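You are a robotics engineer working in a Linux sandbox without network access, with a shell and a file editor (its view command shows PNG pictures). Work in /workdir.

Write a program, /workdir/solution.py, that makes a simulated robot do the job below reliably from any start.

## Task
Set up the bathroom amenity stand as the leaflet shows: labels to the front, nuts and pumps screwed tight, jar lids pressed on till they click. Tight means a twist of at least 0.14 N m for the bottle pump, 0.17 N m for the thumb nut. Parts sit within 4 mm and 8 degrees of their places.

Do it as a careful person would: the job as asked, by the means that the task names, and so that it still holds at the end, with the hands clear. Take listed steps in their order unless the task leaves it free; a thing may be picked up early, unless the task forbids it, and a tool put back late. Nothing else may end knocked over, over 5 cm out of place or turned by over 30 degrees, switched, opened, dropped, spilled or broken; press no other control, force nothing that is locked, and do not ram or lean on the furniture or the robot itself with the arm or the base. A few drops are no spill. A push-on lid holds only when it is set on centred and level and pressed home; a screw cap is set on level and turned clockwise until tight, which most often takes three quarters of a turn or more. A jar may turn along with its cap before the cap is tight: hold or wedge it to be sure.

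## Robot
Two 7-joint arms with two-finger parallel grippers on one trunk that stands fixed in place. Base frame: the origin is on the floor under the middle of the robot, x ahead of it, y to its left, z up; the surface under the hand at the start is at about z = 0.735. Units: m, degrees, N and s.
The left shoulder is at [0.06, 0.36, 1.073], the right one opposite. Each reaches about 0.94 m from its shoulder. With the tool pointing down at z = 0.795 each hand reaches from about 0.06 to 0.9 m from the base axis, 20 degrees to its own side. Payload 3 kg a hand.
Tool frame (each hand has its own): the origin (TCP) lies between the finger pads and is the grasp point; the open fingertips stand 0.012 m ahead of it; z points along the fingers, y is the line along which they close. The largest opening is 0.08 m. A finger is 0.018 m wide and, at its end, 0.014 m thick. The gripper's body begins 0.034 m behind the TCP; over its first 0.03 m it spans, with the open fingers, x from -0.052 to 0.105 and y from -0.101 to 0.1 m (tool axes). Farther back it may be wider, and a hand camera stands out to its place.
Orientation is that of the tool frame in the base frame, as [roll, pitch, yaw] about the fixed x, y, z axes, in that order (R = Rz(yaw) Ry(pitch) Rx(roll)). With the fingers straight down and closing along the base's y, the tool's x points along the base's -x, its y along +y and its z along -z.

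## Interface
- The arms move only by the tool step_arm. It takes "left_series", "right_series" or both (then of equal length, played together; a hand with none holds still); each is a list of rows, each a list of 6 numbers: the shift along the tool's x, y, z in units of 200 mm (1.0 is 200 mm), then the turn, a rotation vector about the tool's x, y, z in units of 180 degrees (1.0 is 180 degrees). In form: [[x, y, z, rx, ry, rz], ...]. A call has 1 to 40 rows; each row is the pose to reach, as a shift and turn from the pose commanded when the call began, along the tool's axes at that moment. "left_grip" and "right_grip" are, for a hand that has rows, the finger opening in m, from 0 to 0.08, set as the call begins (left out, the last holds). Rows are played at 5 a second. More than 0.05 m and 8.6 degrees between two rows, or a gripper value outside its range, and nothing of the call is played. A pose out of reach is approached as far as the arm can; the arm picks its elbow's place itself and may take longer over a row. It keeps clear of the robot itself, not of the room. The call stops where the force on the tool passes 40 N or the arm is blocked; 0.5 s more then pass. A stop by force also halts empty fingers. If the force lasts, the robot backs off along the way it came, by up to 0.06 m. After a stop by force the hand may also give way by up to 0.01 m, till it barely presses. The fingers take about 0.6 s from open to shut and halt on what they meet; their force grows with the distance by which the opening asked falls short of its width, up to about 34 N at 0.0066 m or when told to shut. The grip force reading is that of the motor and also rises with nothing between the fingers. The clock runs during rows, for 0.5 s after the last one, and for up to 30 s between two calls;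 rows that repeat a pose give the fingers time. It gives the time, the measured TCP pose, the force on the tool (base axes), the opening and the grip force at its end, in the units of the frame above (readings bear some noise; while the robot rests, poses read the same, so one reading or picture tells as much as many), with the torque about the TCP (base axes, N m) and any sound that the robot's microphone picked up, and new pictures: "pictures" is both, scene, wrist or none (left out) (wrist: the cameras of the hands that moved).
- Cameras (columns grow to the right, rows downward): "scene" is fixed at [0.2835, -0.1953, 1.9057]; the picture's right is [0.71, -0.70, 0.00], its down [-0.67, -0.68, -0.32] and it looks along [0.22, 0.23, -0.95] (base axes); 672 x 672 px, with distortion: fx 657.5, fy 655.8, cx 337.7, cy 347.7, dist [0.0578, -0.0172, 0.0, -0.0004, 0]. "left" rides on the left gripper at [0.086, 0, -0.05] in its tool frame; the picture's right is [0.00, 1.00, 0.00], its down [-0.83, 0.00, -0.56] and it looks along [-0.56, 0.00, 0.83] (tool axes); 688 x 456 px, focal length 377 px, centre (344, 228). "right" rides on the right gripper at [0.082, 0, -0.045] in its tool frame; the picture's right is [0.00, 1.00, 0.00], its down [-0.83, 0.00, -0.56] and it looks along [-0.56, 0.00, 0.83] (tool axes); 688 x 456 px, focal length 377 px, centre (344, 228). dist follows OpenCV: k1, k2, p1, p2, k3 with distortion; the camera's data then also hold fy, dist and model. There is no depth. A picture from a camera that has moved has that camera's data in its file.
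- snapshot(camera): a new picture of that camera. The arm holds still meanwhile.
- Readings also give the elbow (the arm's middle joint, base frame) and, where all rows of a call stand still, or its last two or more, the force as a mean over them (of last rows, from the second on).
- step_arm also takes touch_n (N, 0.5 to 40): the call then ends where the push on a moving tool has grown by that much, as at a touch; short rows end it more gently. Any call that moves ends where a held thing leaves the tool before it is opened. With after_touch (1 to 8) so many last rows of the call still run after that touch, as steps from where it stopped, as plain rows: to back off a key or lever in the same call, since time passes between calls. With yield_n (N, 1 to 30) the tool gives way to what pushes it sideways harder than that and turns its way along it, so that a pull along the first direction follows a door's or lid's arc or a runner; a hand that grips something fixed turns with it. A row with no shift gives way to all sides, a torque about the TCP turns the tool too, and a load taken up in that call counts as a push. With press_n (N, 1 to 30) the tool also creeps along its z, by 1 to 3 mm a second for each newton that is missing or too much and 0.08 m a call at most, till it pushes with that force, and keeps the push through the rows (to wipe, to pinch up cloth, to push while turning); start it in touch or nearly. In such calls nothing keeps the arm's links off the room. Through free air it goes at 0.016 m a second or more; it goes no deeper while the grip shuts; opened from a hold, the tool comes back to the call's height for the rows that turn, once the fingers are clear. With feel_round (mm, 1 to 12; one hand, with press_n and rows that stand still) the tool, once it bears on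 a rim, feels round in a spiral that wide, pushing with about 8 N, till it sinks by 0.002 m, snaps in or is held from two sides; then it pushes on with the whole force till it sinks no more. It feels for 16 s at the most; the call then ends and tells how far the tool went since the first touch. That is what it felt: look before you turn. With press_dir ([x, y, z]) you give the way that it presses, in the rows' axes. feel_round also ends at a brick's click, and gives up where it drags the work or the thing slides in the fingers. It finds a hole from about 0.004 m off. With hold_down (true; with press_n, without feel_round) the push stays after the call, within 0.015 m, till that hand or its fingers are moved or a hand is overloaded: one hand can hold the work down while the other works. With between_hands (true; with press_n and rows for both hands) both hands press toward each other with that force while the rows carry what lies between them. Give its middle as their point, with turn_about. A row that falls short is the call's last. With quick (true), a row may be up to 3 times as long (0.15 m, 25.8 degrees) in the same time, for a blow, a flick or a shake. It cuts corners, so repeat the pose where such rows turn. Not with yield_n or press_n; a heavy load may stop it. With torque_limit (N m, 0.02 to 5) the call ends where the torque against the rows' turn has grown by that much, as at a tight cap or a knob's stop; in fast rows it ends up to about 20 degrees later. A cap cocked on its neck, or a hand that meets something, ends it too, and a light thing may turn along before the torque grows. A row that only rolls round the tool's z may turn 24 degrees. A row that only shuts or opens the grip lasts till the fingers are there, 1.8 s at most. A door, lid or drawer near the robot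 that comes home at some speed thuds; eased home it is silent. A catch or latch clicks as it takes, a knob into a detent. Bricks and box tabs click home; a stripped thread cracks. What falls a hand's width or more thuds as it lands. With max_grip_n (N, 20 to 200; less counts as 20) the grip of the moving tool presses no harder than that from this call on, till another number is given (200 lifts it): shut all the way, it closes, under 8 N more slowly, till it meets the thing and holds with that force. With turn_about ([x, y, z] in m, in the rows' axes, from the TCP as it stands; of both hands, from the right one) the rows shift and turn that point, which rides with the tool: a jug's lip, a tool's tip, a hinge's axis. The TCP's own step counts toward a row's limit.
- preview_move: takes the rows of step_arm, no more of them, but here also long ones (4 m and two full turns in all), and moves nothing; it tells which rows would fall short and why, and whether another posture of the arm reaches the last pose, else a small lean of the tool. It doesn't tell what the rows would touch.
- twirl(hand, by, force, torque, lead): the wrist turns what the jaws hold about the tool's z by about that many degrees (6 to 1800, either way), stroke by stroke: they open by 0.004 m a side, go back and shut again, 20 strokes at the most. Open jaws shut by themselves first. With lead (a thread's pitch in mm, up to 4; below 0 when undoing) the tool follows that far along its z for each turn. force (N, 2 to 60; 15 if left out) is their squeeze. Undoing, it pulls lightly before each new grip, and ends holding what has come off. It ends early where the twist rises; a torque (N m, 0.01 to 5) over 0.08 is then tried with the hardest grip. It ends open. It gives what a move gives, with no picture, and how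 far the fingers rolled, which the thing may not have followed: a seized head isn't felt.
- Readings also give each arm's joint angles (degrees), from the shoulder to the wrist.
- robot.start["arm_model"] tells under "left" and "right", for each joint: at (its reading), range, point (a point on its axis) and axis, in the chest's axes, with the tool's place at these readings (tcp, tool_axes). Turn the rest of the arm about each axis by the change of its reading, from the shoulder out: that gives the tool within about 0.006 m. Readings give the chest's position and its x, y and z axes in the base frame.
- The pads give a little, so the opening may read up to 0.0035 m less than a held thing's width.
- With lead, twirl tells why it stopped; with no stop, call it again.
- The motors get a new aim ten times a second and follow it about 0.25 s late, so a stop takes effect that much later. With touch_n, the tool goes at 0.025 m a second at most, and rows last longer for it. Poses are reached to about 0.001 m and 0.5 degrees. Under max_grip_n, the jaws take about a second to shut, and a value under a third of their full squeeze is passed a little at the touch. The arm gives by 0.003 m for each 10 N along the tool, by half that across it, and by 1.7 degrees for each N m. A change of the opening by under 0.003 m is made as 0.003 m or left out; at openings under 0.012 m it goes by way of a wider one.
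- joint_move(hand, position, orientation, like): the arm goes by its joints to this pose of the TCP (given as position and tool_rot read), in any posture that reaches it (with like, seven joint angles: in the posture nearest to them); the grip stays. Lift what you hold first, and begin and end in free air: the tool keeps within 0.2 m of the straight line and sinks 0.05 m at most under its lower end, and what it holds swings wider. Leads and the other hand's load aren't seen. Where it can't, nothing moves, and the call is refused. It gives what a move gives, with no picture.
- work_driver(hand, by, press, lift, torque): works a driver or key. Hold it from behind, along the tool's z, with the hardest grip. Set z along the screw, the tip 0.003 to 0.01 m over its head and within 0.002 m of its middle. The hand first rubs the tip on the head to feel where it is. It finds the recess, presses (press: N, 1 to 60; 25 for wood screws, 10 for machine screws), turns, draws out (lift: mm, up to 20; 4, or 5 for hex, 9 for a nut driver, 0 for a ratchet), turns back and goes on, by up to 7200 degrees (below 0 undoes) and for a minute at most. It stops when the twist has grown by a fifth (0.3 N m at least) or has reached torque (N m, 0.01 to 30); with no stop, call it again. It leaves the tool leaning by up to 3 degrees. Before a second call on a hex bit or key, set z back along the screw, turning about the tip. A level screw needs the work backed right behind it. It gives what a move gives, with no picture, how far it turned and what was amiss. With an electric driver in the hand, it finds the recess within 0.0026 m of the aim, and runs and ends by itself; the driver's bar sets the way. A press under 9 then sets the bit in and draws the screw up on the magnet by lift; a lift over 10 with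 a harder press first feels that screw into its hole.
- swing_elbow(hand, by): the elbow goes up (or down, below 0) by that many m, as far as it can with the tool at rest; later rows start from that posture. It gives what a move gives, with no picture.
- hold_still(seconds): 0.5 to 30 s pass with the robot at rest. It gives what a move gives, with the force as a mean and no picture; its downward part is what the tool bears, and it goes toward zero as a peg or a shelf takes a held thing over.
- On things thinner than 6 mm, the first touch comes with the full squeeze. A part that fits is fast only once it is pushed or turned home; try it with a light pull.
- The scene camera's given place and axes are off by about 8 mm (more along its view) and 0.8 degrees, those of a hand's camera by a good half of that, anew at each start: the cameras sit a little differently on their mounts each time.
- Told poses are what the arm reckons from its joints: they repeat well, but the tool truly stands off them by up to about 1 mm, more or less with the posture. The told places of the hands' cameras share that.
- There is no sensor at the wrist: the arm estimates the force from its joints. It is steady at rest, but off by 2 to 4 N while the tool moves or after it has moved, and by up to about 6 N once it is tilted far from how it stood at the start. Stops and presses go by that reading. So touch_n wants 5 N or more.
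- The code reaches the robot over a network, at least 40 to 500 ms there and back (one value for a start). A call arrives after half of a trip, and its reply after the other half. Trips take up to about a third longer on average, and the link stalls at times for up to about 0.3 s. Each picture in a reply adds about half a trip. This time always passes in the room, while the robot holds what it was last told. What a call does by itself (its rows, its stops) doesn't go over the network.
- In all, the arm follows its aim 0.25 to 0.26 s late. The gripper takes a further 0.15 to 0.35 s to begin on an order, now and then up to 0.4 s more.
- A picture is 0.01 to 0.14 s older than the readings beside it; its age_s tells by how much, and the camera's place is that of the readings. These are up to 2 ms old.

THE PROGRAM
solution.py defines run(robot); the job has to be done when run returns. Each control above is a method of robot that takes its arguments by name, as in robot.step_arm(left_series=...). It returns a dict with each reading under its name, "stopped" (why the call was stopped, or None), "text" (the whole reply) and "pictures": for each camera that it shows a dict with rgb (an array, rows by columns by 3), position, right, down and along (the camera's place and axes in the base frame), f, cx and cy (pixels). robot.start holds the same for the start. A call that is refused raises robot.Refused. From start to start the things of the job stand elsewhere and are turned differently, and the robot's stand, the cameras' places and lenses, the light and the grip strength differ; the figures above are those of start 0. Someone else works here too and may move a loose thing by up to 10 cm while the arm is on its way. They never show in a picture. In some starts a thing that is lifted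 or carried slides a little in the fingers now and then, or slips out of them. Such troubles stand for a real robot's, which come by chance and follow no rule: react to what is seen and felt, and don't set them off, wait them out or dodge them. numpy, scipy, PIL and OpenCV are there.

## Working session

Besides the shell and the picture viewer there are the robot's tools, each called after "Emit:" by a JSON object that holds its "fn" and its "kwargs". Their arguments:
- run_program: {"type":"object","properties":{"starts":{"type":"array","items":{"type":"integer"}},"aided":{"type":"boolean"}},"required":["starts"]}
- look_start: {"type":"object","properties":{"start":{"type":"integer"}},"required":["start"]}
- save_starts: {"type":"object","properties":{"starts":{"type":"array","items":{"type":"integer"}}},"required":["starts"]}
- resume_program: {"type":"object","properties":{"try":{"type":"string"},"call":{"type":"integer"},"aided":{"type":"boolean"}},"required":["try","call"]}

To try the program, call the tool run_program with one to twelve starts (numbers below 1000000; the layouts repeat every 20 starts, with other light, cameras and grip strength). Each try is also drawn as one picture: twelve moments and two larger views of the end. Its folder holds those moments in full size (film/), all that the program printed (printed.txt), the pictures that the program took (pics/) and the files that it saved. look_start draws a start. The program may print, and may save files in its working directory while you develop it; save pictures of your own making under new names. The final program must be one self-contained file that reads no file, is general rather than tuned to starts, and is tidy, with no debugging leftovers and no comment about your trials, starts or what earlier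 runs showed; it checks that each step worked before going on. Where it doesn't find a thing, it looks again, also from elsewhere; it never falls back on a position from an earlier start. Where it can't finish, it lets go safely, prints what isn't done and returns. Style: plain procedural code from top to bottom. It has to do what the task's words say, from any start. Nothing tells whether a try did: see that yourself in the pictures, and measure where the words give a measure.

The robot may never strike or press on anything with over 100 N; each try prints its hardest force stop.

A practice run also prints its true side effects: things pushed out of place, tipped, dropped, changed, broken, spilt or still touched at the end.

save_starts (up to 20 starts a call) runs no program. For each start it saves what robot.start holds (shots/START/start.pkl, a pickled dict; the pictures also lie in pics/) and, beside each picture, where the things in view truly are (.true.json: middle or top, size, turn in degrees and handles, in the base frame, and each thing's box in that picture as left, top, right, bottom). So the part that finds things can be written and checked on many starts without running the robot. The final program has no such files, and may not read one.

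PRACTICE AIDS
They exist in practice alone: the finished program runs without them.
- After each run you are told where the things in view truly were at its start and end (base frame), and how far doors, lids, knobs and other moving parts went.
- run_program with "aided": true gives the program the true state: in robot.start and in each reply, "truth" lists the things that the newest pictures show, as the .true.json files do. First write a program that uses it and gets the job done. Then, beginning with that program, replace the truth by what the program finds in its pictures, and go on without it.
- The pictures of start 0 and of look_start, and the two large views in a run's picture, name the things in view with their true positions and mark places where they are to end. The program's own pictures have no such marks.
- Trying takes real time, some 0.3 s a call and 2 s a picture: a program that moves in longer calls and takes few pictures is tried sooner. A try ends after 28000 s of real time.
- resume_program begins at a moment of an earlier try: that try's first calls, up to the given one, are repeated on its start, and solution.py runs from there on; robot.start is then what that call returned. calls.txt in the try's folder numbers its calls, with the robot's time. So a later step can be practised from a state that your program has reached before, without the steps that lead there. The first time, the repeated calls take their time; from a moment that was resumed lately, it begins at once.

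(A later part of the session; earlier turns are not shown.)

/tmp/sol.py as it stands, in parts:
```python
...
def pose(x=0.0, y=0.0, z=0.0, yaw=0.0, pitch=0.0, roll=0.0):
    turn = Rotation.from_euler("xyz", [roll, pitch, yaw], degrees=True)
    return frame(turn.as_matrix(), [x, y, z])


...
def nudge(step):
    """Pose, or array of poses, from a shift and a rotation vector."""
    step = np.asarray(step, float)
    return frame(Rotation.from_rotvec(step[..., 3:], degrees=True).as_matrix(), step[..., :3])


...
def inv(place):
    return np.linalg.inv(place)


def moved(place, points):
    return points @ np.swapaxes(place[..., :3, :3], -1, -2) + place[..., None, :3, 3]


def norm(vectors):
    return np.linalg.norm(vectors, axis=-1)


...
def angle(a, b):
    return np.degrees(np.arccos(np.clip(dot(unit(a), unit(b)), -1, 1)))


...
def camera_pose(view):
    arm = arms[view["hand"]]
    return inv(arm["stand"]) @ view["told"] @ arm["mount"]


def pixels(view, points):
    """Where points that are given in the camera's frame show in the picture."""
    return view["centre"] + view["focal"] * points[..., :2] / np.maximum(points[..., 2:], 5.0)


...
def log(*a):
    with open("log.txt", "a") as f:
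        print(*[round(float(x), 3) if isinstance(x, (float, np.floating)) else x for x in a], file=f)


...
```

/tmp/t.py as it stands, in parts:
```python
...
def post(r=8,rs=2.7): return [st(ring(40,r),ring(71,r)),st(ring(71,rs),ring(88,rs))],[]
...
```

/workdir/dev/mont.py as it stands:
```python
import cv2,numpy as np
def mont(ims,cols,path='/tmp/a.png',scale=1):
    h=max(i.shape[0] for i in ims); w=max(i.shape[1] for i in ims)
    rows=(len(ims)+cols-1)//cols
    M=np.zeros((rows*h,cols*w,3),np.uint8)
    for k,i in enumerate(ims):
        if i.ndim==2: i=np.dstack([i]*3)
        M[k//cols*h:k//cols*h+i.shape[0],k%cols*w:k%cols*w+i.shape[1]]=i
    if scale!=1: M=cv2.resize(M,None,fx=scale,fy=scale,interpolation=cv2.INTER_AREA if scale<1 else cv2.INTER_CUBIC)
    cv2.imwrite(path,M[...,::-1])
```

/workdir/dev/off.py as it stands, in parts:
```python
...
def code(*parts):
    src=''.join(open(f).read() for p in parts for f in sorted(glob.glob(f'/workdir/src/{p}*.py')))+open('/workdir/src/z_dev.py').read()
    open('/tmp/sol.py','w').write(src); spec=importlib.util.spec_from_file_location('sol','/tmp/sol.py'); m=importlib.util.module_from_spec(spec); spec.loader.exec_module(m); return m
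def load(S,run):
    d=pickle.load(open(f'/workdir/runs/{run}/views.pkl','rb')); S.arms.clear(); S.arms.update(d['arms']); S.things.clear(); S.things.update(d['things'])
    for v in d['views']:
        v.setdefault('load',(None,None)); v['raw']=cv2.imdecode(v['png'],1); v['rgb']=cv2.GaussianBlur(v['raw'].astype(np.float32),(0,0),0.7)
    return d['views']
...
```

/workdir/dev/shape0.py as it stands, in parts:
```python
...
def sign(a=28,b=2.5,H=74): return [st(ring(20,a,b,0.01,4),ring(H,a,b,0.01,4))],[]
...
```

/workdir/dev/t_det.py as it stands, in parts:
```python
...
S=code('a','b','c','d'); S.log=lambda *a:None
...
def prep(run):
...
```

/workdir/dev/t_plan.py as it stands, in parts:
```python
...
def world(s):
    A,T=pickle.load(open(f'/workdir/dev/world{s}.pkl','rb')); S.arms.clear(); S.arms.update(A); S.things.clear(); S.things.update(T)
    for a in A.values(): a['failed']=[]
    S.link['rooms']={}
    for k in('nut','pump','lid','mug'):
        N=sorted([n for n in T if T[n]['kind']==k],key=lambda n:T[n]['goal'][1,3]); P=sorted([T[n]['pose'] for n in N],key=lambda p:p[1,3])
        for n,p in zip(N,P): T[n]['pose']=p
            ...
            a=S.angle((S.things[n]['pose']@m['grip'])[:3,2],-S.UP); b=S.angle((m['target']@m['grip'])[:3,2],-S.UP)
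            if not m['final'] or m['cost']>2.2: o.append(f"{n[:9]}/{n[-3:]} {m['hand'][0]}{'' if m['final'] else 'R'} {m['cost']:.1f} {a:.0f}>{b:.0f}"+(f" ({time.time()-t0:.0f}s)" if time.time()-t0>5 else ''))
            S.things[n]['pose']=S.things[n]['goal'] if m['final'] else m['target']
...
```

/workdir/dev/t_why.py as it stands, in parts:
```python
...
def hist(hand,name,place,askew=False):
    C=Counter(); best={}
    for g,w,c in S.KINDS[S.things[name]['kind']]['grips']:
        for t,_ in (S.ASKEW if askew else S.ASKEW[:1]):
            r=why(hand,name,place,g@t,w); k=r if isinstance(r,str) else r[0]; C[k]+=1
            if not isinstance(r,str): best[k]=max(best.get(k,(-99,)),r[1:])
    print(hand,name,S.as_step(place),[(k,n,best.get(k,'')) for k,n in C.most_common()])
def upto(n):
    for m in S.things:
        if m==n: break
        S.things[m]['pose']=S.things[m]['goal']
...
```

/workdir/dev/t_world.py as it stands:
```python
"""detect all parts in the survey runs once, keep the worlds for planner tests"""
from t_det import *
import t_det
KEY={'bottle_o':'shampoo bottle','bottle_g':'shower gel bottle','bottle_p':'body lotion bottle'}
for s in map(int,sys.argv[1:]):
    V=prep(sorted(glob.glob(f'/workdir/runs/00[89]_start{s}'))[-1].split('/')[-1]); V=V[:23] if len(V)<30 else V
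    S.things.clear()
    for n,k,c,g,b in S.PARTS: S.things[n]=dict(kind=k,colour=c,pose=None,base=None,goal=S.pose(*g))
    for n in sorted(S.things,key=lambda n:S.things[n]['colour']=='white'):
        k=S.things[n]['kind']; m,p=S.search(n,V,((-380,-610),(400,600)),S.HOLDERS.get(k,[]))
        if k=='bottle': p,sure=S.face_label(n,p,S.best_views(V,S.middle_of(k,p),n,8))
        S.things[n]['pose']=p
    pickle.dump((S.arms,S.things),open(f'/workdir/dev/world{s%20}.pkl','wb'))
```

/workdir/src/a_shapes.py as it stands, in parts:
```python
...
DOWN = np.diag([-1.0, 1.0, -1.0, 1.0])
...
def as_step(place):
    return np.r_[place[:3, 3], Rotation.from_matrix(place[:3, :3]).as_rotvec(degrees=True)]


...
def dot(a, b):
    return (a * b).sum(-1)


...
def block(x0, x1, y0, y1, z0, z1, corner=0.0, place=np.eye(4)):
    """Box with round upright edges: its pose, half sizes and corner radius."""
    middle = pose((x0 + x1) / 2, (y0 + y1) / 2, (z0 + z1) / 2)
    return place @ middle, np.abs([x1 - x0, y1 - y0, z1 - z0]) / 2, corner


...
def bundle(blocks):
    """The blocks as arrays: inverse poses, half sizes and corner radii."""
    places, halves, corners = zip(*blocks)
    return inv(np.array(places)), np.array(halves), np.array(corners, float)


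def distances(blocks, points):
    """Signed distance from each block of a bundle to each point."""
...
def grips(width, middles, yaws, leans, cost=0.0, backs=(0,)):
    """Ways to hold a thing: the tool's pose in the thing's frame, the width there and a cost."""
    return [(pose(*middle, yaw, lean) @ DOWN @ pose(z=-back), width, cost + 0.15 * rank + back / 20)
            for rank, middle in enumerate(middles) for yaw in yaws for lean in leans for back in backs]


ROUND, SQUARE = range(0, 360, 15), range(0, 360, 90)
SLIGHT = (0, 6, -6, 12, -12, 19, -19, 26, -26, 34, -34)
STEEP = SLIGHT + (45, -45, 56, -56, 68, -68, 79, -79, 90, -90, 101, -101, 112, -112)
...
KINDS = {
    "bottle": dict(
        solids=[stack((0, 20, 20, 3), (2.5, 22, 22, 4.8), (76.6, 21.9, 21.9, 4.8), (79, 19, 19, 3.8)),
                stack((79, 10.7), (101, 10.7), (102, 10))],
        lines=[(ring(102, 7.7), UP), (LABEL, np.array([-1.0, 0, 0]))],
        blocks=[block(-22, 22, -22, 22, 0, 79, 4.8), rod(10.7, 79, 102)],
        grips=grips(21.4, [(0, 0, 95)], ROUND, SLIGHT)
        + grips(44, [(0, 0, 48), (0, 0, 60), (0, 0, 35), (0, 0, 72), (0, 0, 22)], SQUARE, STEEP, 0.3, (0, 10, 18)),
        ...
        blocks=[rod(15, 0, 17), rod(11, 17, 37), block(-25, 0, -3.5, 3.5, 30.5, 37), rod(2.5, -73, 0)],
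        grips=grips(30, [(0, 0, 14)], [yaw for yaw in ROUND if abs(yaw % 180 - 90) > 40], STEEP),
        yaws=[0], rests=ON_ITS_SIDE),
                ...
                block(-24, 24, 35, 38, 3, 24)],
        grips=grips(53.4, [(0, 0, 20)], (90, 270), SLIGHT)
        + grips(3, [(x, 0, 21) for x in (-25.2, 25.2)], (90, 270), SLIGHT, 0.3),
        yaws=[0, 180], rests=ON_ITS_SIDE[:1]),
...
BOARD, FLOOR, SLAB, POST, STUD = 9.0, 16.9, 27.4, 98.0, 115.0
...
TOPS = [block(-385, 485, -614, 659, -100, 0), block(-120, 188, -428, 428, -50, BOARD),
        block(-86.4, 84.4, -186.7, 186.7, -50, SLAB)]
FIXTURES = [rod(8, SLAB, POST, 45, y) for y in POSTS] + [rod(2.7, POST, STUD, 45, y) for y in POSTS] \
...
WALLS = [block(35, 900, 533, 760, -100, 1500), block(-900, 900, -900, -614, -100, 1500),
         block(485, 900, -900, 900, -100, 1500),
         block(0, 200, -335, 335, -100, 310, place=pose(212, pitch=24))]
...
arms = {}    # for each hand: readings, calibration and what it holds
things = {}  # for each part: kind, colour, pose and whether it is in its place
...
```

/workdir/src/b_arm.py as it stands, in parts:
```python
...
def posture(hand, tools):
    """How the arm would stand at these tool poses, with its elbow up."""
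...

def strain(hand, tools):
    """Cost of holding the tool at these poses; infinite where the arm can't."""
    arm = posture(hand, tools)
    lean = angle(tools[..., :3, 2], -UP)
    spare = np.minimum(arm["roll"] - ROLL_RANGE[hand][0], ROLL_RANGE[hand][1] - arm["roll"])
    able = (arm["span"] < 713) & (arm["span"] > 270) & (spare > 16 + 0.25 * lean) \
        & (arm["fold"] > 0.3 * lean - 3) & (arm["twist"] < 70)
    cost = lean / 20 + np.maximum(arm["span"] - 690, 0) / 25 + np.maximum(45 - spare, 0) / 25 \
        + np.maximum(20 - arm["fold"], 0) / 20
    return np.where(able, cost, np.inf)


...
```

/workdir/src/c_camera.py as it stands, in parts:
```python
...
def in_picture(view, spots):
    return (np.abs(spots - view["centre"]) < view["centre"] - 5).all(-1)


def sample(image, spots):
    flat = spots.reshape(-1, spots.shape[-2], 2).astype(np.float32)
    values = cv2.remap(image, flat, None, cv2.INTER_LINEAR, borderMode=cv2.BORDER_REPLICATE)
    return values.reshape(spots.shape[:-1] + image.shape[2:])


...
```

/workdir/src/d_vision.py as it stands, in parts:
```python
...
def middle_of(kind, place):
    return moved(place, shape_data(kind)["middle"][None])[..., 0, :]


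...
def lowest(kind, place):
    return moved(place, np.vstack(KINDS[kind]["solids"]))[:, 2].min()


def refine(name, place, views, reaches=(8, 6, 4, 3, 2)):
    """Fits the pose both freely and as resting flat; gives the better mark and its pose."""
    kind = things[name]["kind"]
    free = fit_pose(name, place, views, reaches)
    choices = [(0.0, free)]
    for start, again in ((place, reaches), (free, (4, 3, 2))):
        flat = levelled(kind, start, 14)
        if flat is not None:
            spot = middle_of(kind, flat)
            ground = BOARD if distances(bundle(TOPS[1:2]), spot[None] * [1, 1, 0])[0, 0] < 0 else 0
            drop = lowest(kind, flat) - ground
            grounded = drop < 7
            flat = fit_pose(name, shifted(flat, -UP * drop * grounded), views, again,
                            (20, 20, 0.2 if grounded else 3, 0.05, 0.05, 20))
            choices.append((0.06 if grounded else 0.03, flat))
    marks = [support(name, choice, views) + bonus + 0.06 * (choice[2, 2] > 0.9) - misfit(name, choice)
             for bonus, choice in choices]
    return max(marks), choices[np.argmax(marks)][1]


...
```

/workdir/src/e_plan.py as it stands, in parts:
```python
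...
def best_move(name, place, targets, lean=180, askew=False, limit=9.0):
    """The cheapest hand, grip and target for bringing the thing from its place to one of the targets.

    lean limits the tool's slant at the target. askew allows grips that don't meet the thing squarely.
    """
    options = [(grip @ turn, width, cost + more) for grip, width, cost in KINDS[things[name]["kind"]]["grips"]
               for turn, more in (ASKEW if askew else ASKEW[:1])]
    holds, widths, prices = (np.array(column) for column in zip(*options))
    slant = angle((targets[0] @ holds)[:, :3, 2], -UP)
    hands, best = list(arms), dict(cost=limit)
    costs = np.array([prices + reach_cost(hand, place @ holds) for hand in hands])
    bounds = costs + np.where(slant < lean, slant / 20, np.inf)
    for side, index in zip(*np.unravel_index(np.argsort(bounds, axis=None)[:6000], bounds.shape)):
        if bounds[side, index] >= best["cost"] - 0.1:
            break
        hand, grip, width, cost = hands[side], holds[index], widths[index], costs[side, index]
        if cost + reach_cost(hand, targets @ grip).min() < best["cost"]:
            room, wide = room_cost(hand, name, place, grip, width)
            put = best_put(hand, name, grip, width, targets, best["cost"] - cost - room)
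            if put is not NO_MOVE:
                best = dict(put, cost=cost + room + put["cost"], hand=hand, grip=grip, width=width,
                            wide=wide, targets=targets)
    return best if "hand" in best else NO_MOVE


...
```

View /tmp/a.png

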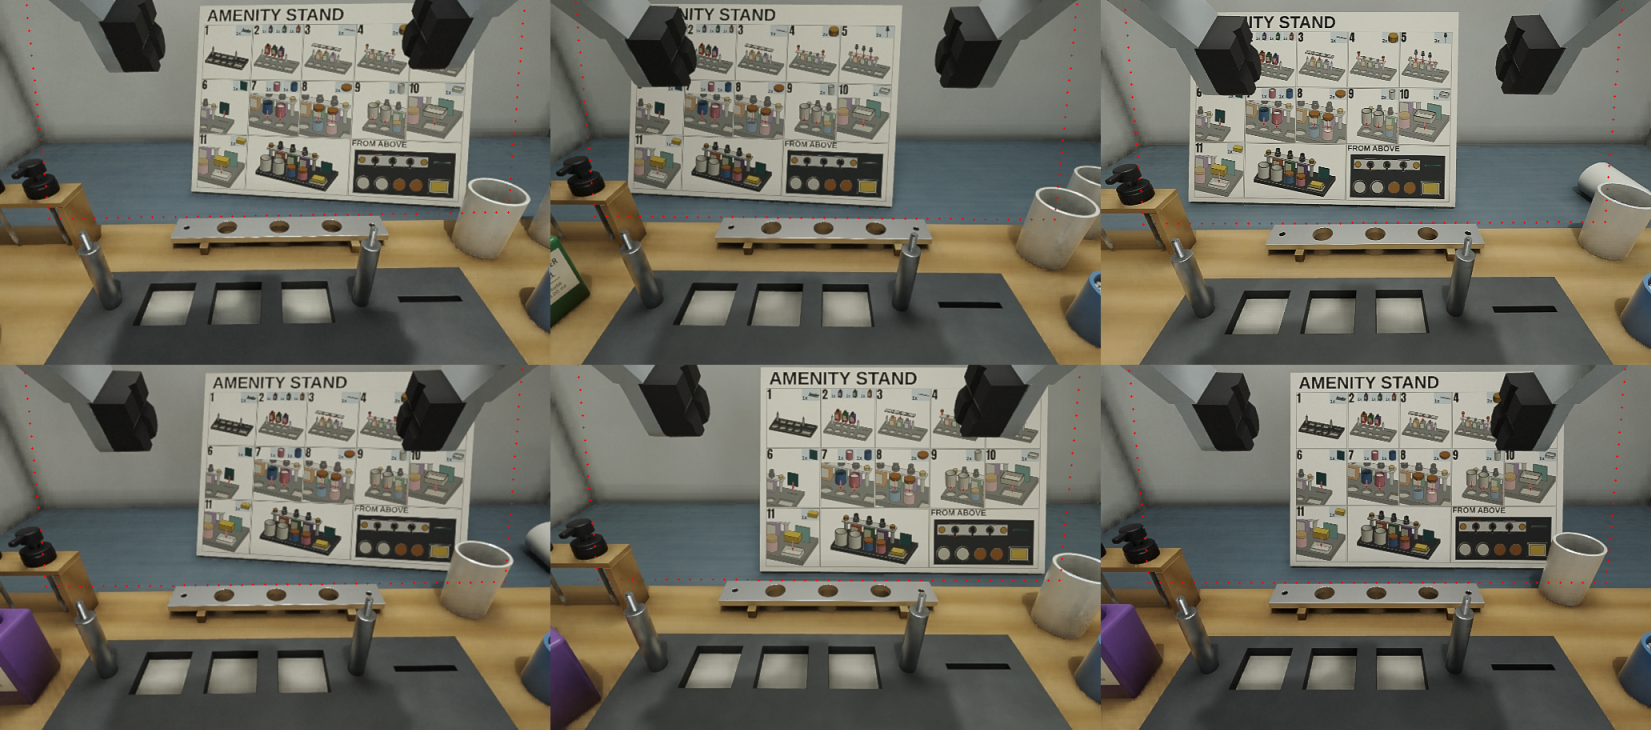

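```bash
cd /workdir/dev; cat > /tmp/v.py <<'E'
import sys; sys.path.insert(0,'/workdir/dev')
from t_det import *
from scipy.optimize import least_squares
np.set_printoptions(precision=1,suppress=True)
# corners read from the montage (scale .8): bl, br, tr, tl
C={100:((192,191),(461,207),None,(200,6)),102:((628-550,192),(891-550,206),(902-550,6),None),105:((1189-1101,201),(1456-1101,207),(1458-1101,12),None),111:((761-550,571-365),(1045-550,573-365),None,(761-550,368-365)),117:((1291-1101,566-365),(1564-1101,568-365),None,(1291-1101,374-365))}
for s,c in C.items():
    V=prep(f'008_start{s}'); v=V[23]; cam=S.camera_pose(v); flip=cam[2,1]>0
    def f(p):
        T=S.pose(p[0],p[1],0,p[2],p[3]); P=S.moved(T,np.array([[0,p[4],0],[0,-p[4],0],[0,-p[4],p[5]],[0,p[4],p[5]]])); u=S.pixels(v,S.moved(S.inv(cam),P))
        if flip: u=np.array([687,455])-u
        return np.concatenate([u[i]-np.array(c[i])/.8 for i in range(4) if c[i]]+[[(p[3]-25)*.01]])
    r=least_squares(f,[250,0,0,25,200,280]); print(s,r.x,r.fun, cam[:3,3])
E
python3 /tmp/v.py
```

```text
100 [252.5 -66.6  -7.6  29.4 209.4 301.7] [ 0. -0. -0.  0. -0. -0.  0.] [-141.2    3.5  266.6]
102 [258.1 108.2  -4.5  28.7 213.  300.9] [-0.  0. -0. -0.  0.  0.  0.] [-137.3   -3.5  271. ]
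105 [259.7  86.   -2.6  32.5 213.5 312.5] [-0.   0.  -0.  -0.   0.   0.   0.1] [-137.3    0.4  270.5]
111 [ 231.2 -113.1   -0.5   29.4  213.1  301.9] [ 0. -0. -0.  0. -0.  0.  0.] [-138.3    2.3  265.8]
117 [251.7 -79.3  -0.8  29.6 214.7 301.8] [ 0. -0. -0.  0. -0.  0.  0.] [-140.8   -2.1  270.8]
```

```bash
cd /workdir; python3 - <<'E'
p='src/c_camera.py'; s=open(p).read()
s+='''
def find_leaflet(views):
    """Shrinks the room that is kept free for the leaflet to where its light margin shows."""
    edge = [(y, 0, 0, -1) for y in range(-200, 201, 40)] \\
        + [(213 * side, z, side, 0) for side in (1, -1) for z in (15, 30, 45, 60)]
    probes = np.array([(0, y + step * right, z + step * up) for y, z, right, up in edge for step in (-4, 6)])
    origins = np.mgrid[200:330:4.0, -200:200:5.0, 0:1].reshape(3, -1).T
    best = (0.3, None)
    for yaw in range(-14, 15, 2):
        total, count = 0.0, 6.0
        for view in views:
            points = origins[:, None] + moved(pose(yaw=yaw, pitch=30), probes)
            spots = pixels(view, moved(inv(camera_pose(view)), points))
            light, shown = np.log(sample(view["rgb"][..., 0], spots) + 10), in_picture(view, spots)[:, ::2]
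            total += dot(np.clip(light[:, ::2] - light[:, 1::2], -0.6, 0.6), shown)
            count += shown.sum(1)
        if (total / count).max() > best[0]:
            best = ((total / count).max(), pose(*origins[(total / count).argmax()], yaw, 30))
    log("leaflet", best[0], None if best[1] is None else as_step(best[1]))  # DEV
    if best[1] is not None:
        WALLS[3] = block(-4, 150, -220, 220, -100, 310, place=best[1])

'''
open(p,'w').write(s)
p='src/a_shapes.py'; s=open(p).read()
s=s.replace("grips=grips(21.4, [(0, 0, 95)], ROUND, SLIGHT)","grips=grips(21.4, [(0, 0, 95)], ROUND, STEEP[:17])")
s=s.replace("grips(30, [(0, 0, 14)], [yaw","grips(30, [(0, 0, 15)], [yaw")
s=s.replace("grips(53.4, [(0, 0, 20)], (90, 270), SLIGHT)","grips(53.4, [(0, 0, 24.5), (0, 0, 18)], (90, 270), SLIGHT)").replace("[(x, 0, 21) for x","[(x, 0, 24.5) for x")
open(p,'w').write(s)
p='src/d_vision.py'; s=open(p).read()
s=s.replace('''            spot = middle_of(kind, flat)
            ground = BOARD if distances(bundle(TOPS[1:2]), spot[None] * [1, 1, 0])[0, 0] < 0 else 0
            drop = lowest(kind, flat) - ground
            grounded = drop < 7
''','''            drop = height_over_ground(kind, flat)
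            grounded = abs(drop) < 7
''')
s=s.replace('''def refine(name''','''def height_over_ground(kind, place):
    """How far the thing's underside is above the fixed top or holder that would bear it."""
    points = np.vstack(KINDS[kind]["solids"])
    points = moved(place, points[points[:, 2] > -0.5])
    sole = points[points[:, 2] < points[:, 2].min() + 0.5]
    sole = sole + np.linspace(0, 1, 15)[:, None, None] * (sole.mean(0) - sole)
    tops = [middle[2, 3] + half[2] for middle, half, corner in TOPS[:2] + FIXTURES[4:]
            if distances(bundle([(middle, half * [1, 1, 99], corner)]), sole.reshape(-1, 3)).min() < -2]
    return min(points[:, 2].min() - np.array(tops + [0]), key=abs)


def refine(name''')
open(p,'w').write(s)
E
cd dev; cat > /tmp/v.py <<'E'
import sys; sys.path.insert(0,'/workdir/dev')
from t_det import *
S.log=print; ims=[]
for s in (100,102,105,106,107,108,110,111,113,115,117,119):
    try: V=prep(f'008_start{s}')
    except: continue
    v=V[23]; S.find_leaflet([v]); b=S.WALLS[3]; T=b[0]@S.pose(-73,0,-105)
    row=[]
    for y0,y1,z0,z1 in ((135,45,175,262),(135,45,85,175),(215,-215,5,95)):
        yy,zz=np.meshgrid(np.arange(y0,y1,-.7),np.arange(z1,z0,-.7)); P=S.moved(T,np.c_[0*yy.ravel(),yy.ravel(),zz.ravel()])
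        u=S.pixels(v,S.moved(S.inv(S.camera_pose(v)),P)).reshape(*yy.shape,2).astype(np.float32)
        im=np.clip(cv2.remap(v['raw'],u,None,cv2.INTER_CUBIC)*S.arms[v['hand']]['gain']*1.2,0,255).astype(np.uint8); row.append(cv2.resize(im,(im.shape[1],128)))
    ims.append(np.hstack(row))
mont(ims,2)
E
python3 /tmp/v.py
```

```text
gain [0.89 0.95 0.96]
gain [0.97 1.01 1.  ]
leaflet 0.435341796875 [256.   -65.     0.     2.09  29.95  -7.82]
gain [1.01 0.97 0.98]
gain [1.07 1.05 1.02]
leaflet 0.44615707397460935 [256.   105.     0.     1.05  29.99  -3.91]
gain [0.85 0.87 0.89]
gain [0.84 0.86 0.87]
leaflet 0.4560000610351562 [264.    90.     0.     1.05  29.99  -3.91]
gain [0.81 0.81 0.8 ]
gain [0.95 0.95 0.95]
leaflet 0.4560000610351562 [256.   -75.     0.     3.14  29.89 -11.72]
gain [1.01 0.98 0.94]
gain [1.15 1.11 1.06]
leaflet 0.4560000610351562 [256.   -65.     0.    -0.52  30.     1.95]
gain [0.98 1.   1.02]
gain [0.98 1.02 1.03]
leaflet 0.3933519744873047 [268.   -70.     0.     2.62  29.92  -9.77]
gain [1.06 1.04 1.05]
gain [0.85 0.88 0.9 ]
leaflet 0.4560000610351562 [ 228. -110.    0.    0.   30.    0.]
gain [1.03 1.01 0.96]
gain [1.1  1.07 1.02]
leaflet 0.4560000610351562 [244. -70.   0.   0.  30.   0.]
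gain [0.94 0.95 0.95]
gain [0.92 0.96 0.97]
leaflet 0.393304443359375 [260.   -40.     0.     0.52  30.    -1.95]
gain [1.16 1.15 1.17]
gain [1.22 1.26 1.21]
leaflet 0.37789222717285154 [256. -80.   0.   0.  30.   0.]
gain [0.96 0.94 0.9 ]
gain [1.09 1.06 1.01]
leaflet 0.4560000610351562 [236.    40.     0.    -1.05  29.99   3.91]
```

View /tmp/a.png

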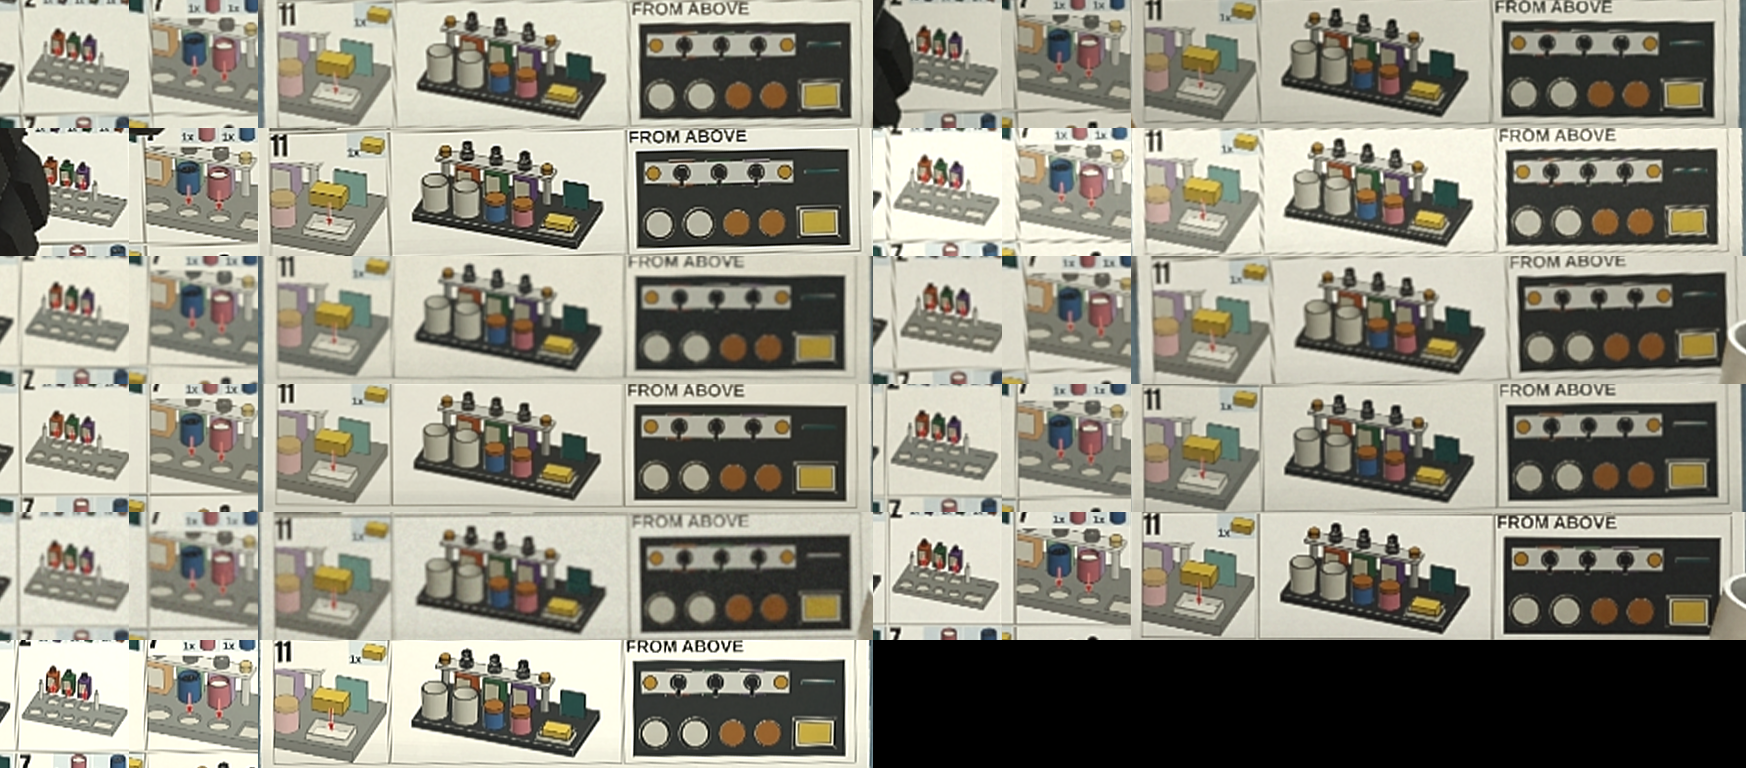

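```bash
cd /workdir/dev
python3 - <<'E'
s=open('t_world.py').read()
s=s.replace("V=V[:23] if len(V)<30 else V","S.WALLS[3]=W0; S.find_leaflet(V[23:24] if len(V)<30 else V[1:6]+V[20:25]); V=V[:23] if len(V)<30 else V").replace("for s in map","W0=S.WALLS[3]\nfor s in map").replace("(S.arms,S.things)","(S.arms,S.things,S.WALLS[3])")
open('t_world.py','w').write(s)
s=open('t_plan.py').read().replace("A,T=pickle","A,T,S.WALLS[3]=pickle"); open('t_plan.py','w').write(s)
E
(OMP_NUM_THREADS=1 python3 t_world.py 100 102 105 106 101 103 108 115 &  OMP_NUM_THREADS=1 python3 t_world.py 107 110 111 113 116 117 119; wait)
```

```text
(no output)
```

```bash
cd /workdir/dev; cat > allplan.sh <<'E'
(OMP_NUM_THREADS=1 timeout 560 python3 t_plan.py 0 2 5 6 1 3 8 > /tmp/d1.txt 2>&1 &  OMP_NUM_THREADS=1 timeout 560 python3 t_plan.py 7 10 11 13 16 17 19 15 > /tmp/d2.txt 2>&1; wait); cat /tmp/d1.txt /tmp/d2.txt
E
sed -i "s/m\['cost'\]>2.2/m['cost']>3/" t_plan.py; bash allplan.sh
```

```text
0 [588. -20.] 39 locking b/bar rR 0.3 0>0; shampoo b/tle lR 4.8 41>56 (21s); soap dish/ish lR 1.1 3>6
2 [685. -20.] 35 locking bar FAIL no grip has room (1s); body lotion bottle FAIL no grip has room (15s); right thu/nut lR 0.0 0>0; soap dish/ish r 3.1 14>0
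5 [587. -70.] 36 locking b/bar rR 0.2 0>0; shampoo b/tle lR 3.0 11>11 (5s); shampoo b/tle rR 4.6 22>68; right mug/mug rR 1.4 4>4; right mug/mug r 4.7 4>90 (14s); soap dish/ish lR 0.2 0>0
6 [ 635. -120.] 39 locking b/bar rR 0.0 0>0; shower gel bottle FAIL no grip has room (24s); right thu/nut lR 0.0 0>0; soap dish/ish lR 0.0 0>0
1 [ 686. -171.] 10 locking b/bar rR 3.7 6>6; shower gel pump FAIL no grip has room (0s); body lotion pump FAIL no grip has room (0s)
3 [685. -70.] 25 locking bar FAIL no grip has room (1s); body loti/tle lR 0.0 0>0; right thu/nut lR 0.0 0>0; soap/oap r 3.2 17>0
8 [ 637. -120.] 33 locking b/bar rR 0.6 0>0; body lotion bottle FAIL no grip has room (20s); right thu/nut lR 0.0 0>0; soap/oap rR 1.4 3>12
7 [635.  81.] 33 locking b/bar lR 0.4 0>0; shampoo b/tle lR 3.0 11>11; shampoo b/tle r 4.5 22>68; left mug/mug rR 0.0 0>0 (11s); soap dish/ish rR 3.0 13>0; soap/oap r 3.1 15>0
10 [586. -19.] 31 locking b/bar rR 0.0 0>0; shampoo b/tle lR 1.9 0>0; shampoo b/tle rR 4.5 45>45; right mug/mug rR 1.5 6>6; right mug/mug r 5.2 10>90 (14s); soap/oap r 3.3 19>0
11 [ 588. -170.] 32 locking b/bar rR 1.7 0>0; right mug/mug rR 1.0 10>10; right mug/mug l 6.0 13>79 (18s)
13 [686.  29.] 34 locking bar FAIL no grip has room (1s); shampoo b/tle lR 1.6 0>0; shampoo b/tle lR 4.5 34>56
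16 [687. -20.] 26 locking bar FAIL no grip has room (1s); shampoo b/tle lR 2.4 0>0; shampoo b/tle rR 5.0 0>90; right thu/nut lR 0.0 0>0; soap/oap r 3.1 16>0
17 [ 585. -171.] 20 locking b/bar rR 0.4 0>0; shampoo b/tle lR 4.7 0>0 (6s); shampoo b/tle r 5.4 45>45
19 [635. -20.] 16 locking b/bar rR 2.6 6>6; soap dish/ish lR 1.6 8>6
15 [ 686. -120.] 29 locking bar FAIL no grip has room (3s); shower ge/tle lR 0.0 0>0; body loti/tle lR 0.0 0>0 (5s); right thu/nut lR 0.0 0>0; body loti/ump l 3.7 12>12; soap dish/ish rR 2.7 22>13
```

```bash
cd /workdir; python3 - <<'E'
p='src/b_arm.py'; s=open(p).read()
s=s.replace('''    cost = lean / 20 + np.max''','''    cost = lean_cost(lean) + np.max''')
s=s.replace('''def strain(hand''','''def lean_cost(lean):
    return lean / 25 + (lean / 60) ** 2


def strain(hand''')
open(p,'w').write(s)
p='src/e_plan.py'; s=open(p).read()
s=s.replace("slant / 20, np.inf","lean_cost(slant), np.inf")
open(p,'w').write(s)
p='src/a_shapes.py'; s=open(p).read()
s=s.replace("grips(30, [(0, 0, 15)], [yaw","grips(30, [(0, 0, 15), (0, 0, 17.5)], [yaw")
open(p,'w').write(s)
E
cd dev; cat > /tmp/w.py <<'E'
import sys; sys.path.insert(0,'/workdir/dev')
from t_why import *
world(3); n='locking bar'; hist('right',n,S.things[n]['pose'],True)
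for g in [S.pose(155,0,35,90)@S.DOWN@S.pose(roll=r) for r in(0,11,-11,21,-21)]+[S.pose(155,0,35,270)@S.DOWN@S.pose(roll=r) for r in(11,-11)]:
    print(g[:3,2],{k:np.round(v,0) for k,v in S.posture('right',g).items() if k in('span','roll','fold','twist')})
for s,n in((2,'body lotion bottle'),(8,'body lotion bottle'),(6,'shower gel bottle')):
    world(s); upto(n); hist('left',n,S.things[n]['pose'],True); print(S.things[n]['pose'][:3])
E
python3 /tmp/w.py | sed 's/np.float64//g'
```

```text
right locking bar [154.2  -0.   20.3  -0.   -0.    0. ] [('strain span', 2502, ''), ('slab:palm', 189, ((-2.7), 0)), ('own:finger', 131, ((-0.2), 0)), ('strain', 104, ''), ('post:palm', 74, ((-1.6), 0)), ('post:cuff', 39, ((-2.4), 0)), ('board:finger', 34, ((-0.3), 0)), ('stud:cuff', 23, ((-0.4), 0)), ('own:palm', 3, ((-4.7), 0)), ('sup:palm', 1, ((-5.7), 0))]
[ 0.  0. -1.] {'span': (751.0), 'roll': (70.0), 'fold': (71.0), 'twist': (0.0)}
[ 0.2 -0.  -1. ] {'span': (718.0), 'roll': (67.0), 'fold': (55.0), 'twist': (2.0)}
[-0.2  0.  -1. ] {'span': (788.0), 'roll': (71.0), 'fold': (82.0), 'twist': (2.0)}
[ 0.4 -0.  -0.9] {'span': (695.0), 'roll': (62.0), 'fold': (34.0), 'twist': (7.0)}
[-0.4  0.  -0.9] {'span': (824.0), 'roll': (72.0), 'fold': (92.0), 'twist': (3.0)}
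[-0.2  0.  -1. ] {'span': (788.0), 'roll': (-109.0), 'fold': (82.0), 'twist': (2.0)}
[ 0.2 -0.  -1. ] {'span': (718.0), 'roll': (-113.0), 'fold': (55.0), 'twist': (2.0)}
left body lotion bottle [167.8 430.3  22.1 -90.    0.   -0. ] [('strain span', 39129, ''), ('strain', 4116, ''), ('partition:arm', 1525, ((-7.5), 0)), ('table:arm', 1050, ((-71.2), 0)), ('partition:cuff', 1026, ((-31.0), 0)), ('partition:palm', 605, ((-10.3), 0)), ('table:cuff', 100, ((-54.1), 0)), ('board:arm', 97, ((-80.0), 0)), ('shampoo pump:cuff', 21, ((-6.9), 0)), ('table:palm', 14, ((-51.8), 0)), ('shampoo pump:palm', 13, ((-8.1), 0)), ('own:finger', 2, ((-9.6), 0)), ('board:palm', 2, ((-15.6), 0))]
[[  1.    0.    0.  167.8]
 [ -0.   -0.    1.  430.3]
 [  0.   -1.   -0.   22.1]]
left body lotion bottle [132.2 430.8  22.1 -69.3 -69.3 -69.3] [('strain span', 26035, ''), ('strain', 7394, ''), ('partition:arm', 6866, ((-5.0), 0)), ('partition:cuff', 4073, ((-15.4), 0)), ('table:arm', 1740, ((-65.9), 0)), ('partition:palm', 1347, ((-9.5), 0)), ('table:cuff', 88, ((-54.1), 0)), ('shampoo pump:cuff', 58, ((-6.8), 0)), ('shampoo pump:palm', 39, ((-7.0), 0)), ('board:arm', 34, ((-79.7), 0)), ('own:finger', 14, ((-5.2), 0)), ('racktop:palm', 7, ((-4.4), 0)), ('table:finger', 2, ((-10.1), 0)), ('board:palm', 2, ((-15.6), 0)), ('table:palm', 1, ((-51.9), 0))]
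[[ -0.    1.    0.  132.2]
 [  0.   -0.    1.  430.8]
 [  1.    0.   -0.   22.1]]
left shower gel bottle [ 70.2 430.7  21.7 -69.3  69.2  69.3] [('strain span', 17922, ''), ('strain', 9784, ''), ('partition:cuff', 6446, ((-8.4), 0)), ('partition:arm', 6133, ((-3.6), 0)), ('table:arm', 3381, ((-54.3), 0)), ('partition:palm', 3231, ((-4.8), 0)), ('table:cuff', 446, ((-52.6), 0)), ('table:palm', 125, ((-51.7), 0)), ('own:finger', 98, ((-1.0), 0)), ('shampoo pump:cuff', 56, ((-5.3), 0)), ('board:arm', 25, ((-77.0), 0)), ('shampoo pump:palm', 24, ((-7.9), 0)), ('table:finger', 8, ((-5.6), 0)), ('board:palm', 7, ((-8.5), 0)), ('racktop:palm', 6, ((-5.4), 0)), ('racktop:cuff', 4, ((-7.9), 0)), ('shampoo pump:arm', 2, ((-11.8), 0)), ('rackleg:palm', 1, ((-5.5), 0)), ('shower gel pump:cuff', 1, ((-10.3), 0))]
[[ -0.   -1.   -0.   70.2]
 [ -0.   -0.    1.  430.7]
 [ -1.    0.   -0.   21.7]]
```

```bash
cd /workdir/dev; cat > t_post.py <<'E'
from off import *
from scipy.spatial.transform import Rotation as R
S=code('a','b'); np.set_printoptions(precision=0,suppress=True,linewidth=200)
def fk(M,q):
    T=np.eye(4); P=[];A=[]
    for p,a,at,x in zip(M['point'],M['axis'],M['at'],q):
        p=np.array(p)*1e3; a=np.array(a); P.append(S.moved(T,p[None])[0]); A.append(T[:3,:3]@a)
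        T=T@S.pose(*p)@S.nudge(np.r_[0,0,0,a*(x-at)])@S.pose(*-p)
    return np.array(P)+[0,0,1072.9],np.array(A)
rows=[]
for run in sys.argv[1:]:
  for d in glob.glob(f'/workdir/runs/{run}*'):
    st=pickle.load(open(f'/workdir/shots/{int(d.split("start")[1])%20}/start.pkl','rb'))
    for l in open(d+'/post.txt'):
        w=l.split(); h=w[0]; x=np.array(w[1:],float); T=np.vstack([x[:12].reshape(3,4),[0,0,0,1]]); q=x[12:19]; M=st['arm_model'][h]
        S.arms[h]=dict(stand=np.eye(4),shoulder=np.array([0,0,1072.9])+1e3*np.array(M['point'][0]))
        P,A=fk(M,q); p=S.posture(h,T); a6=A[5]*np.sign(A[5]@p['side']); fore=A[4]*np.sign(A[4]@p['forearm'])
        wr=P[5]+a6*((p['wrist']-P[5])@a6)
        rows.append([S.angle(T[:3,2],-S.UP),p['span'],p['fold'],p['twist'],S.angle(a6,p['side']),S.angle(fore,p['forearm']),S.norm(wr-p['wrist']),q[6]*(1 if h=='left' else -1)-p['roll'],q[5]-p['fold'],h=='left'])
rows=np.array(rows); print('lean span fold twist | side fore wrist droll dfold left',len(rows))
for name,m in (('lean<10',rows[:,0]<10),('10-30',(rows[:,0]>10)&(rows[:,0]<30)),('>30',rows[:,0]>30),('span>680',rows[:,1]>680)):
    if m.any(): print(name,m.sum(),'median',np.median(abs(rows[m,4:9]),0),'max',abs(rows[m,4:9]).max(0))
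print(rows[np.argsort(-rows[:,4])[:6]])
E
python3 t_post.py 009
```

```text
lean span fold twist | side fore wrist droll dfold left 240
lean<10 216 median [14. 11.  3. 14.  3.] max [39. 39. 20. 39. 25.]
10-30 23 median [13. 11.  2. 13.  5.] max [53. 27. 35. 53. 19.]
>30 1 median [15.  3.  3. 15.  1.] max [15.  3.  3. 15.  1.]
span>680 18 median [9. 7. 1. 9. 2.] max [14. 15.  3. 14.  6.]
[[ 24. 496.  14.  13.  53.  25.  35. -53.  14.   0.]
 [ 24. 596.  26.  11.  41.  27.  21.  41.  12.   1.]
 [  0. 428.  34.   0.  39.  34.  20. -39.  21.   0.]
 [  0. 540.  31.   0.  35.  29.  16. -35.  19.   0.]
 [  0. 539.  31.   0.  35.  29.  16. -35.  19.   0.]
 [  0. 538.  32.   0.  35.  29.  16. -35.  19.   0.]]
```

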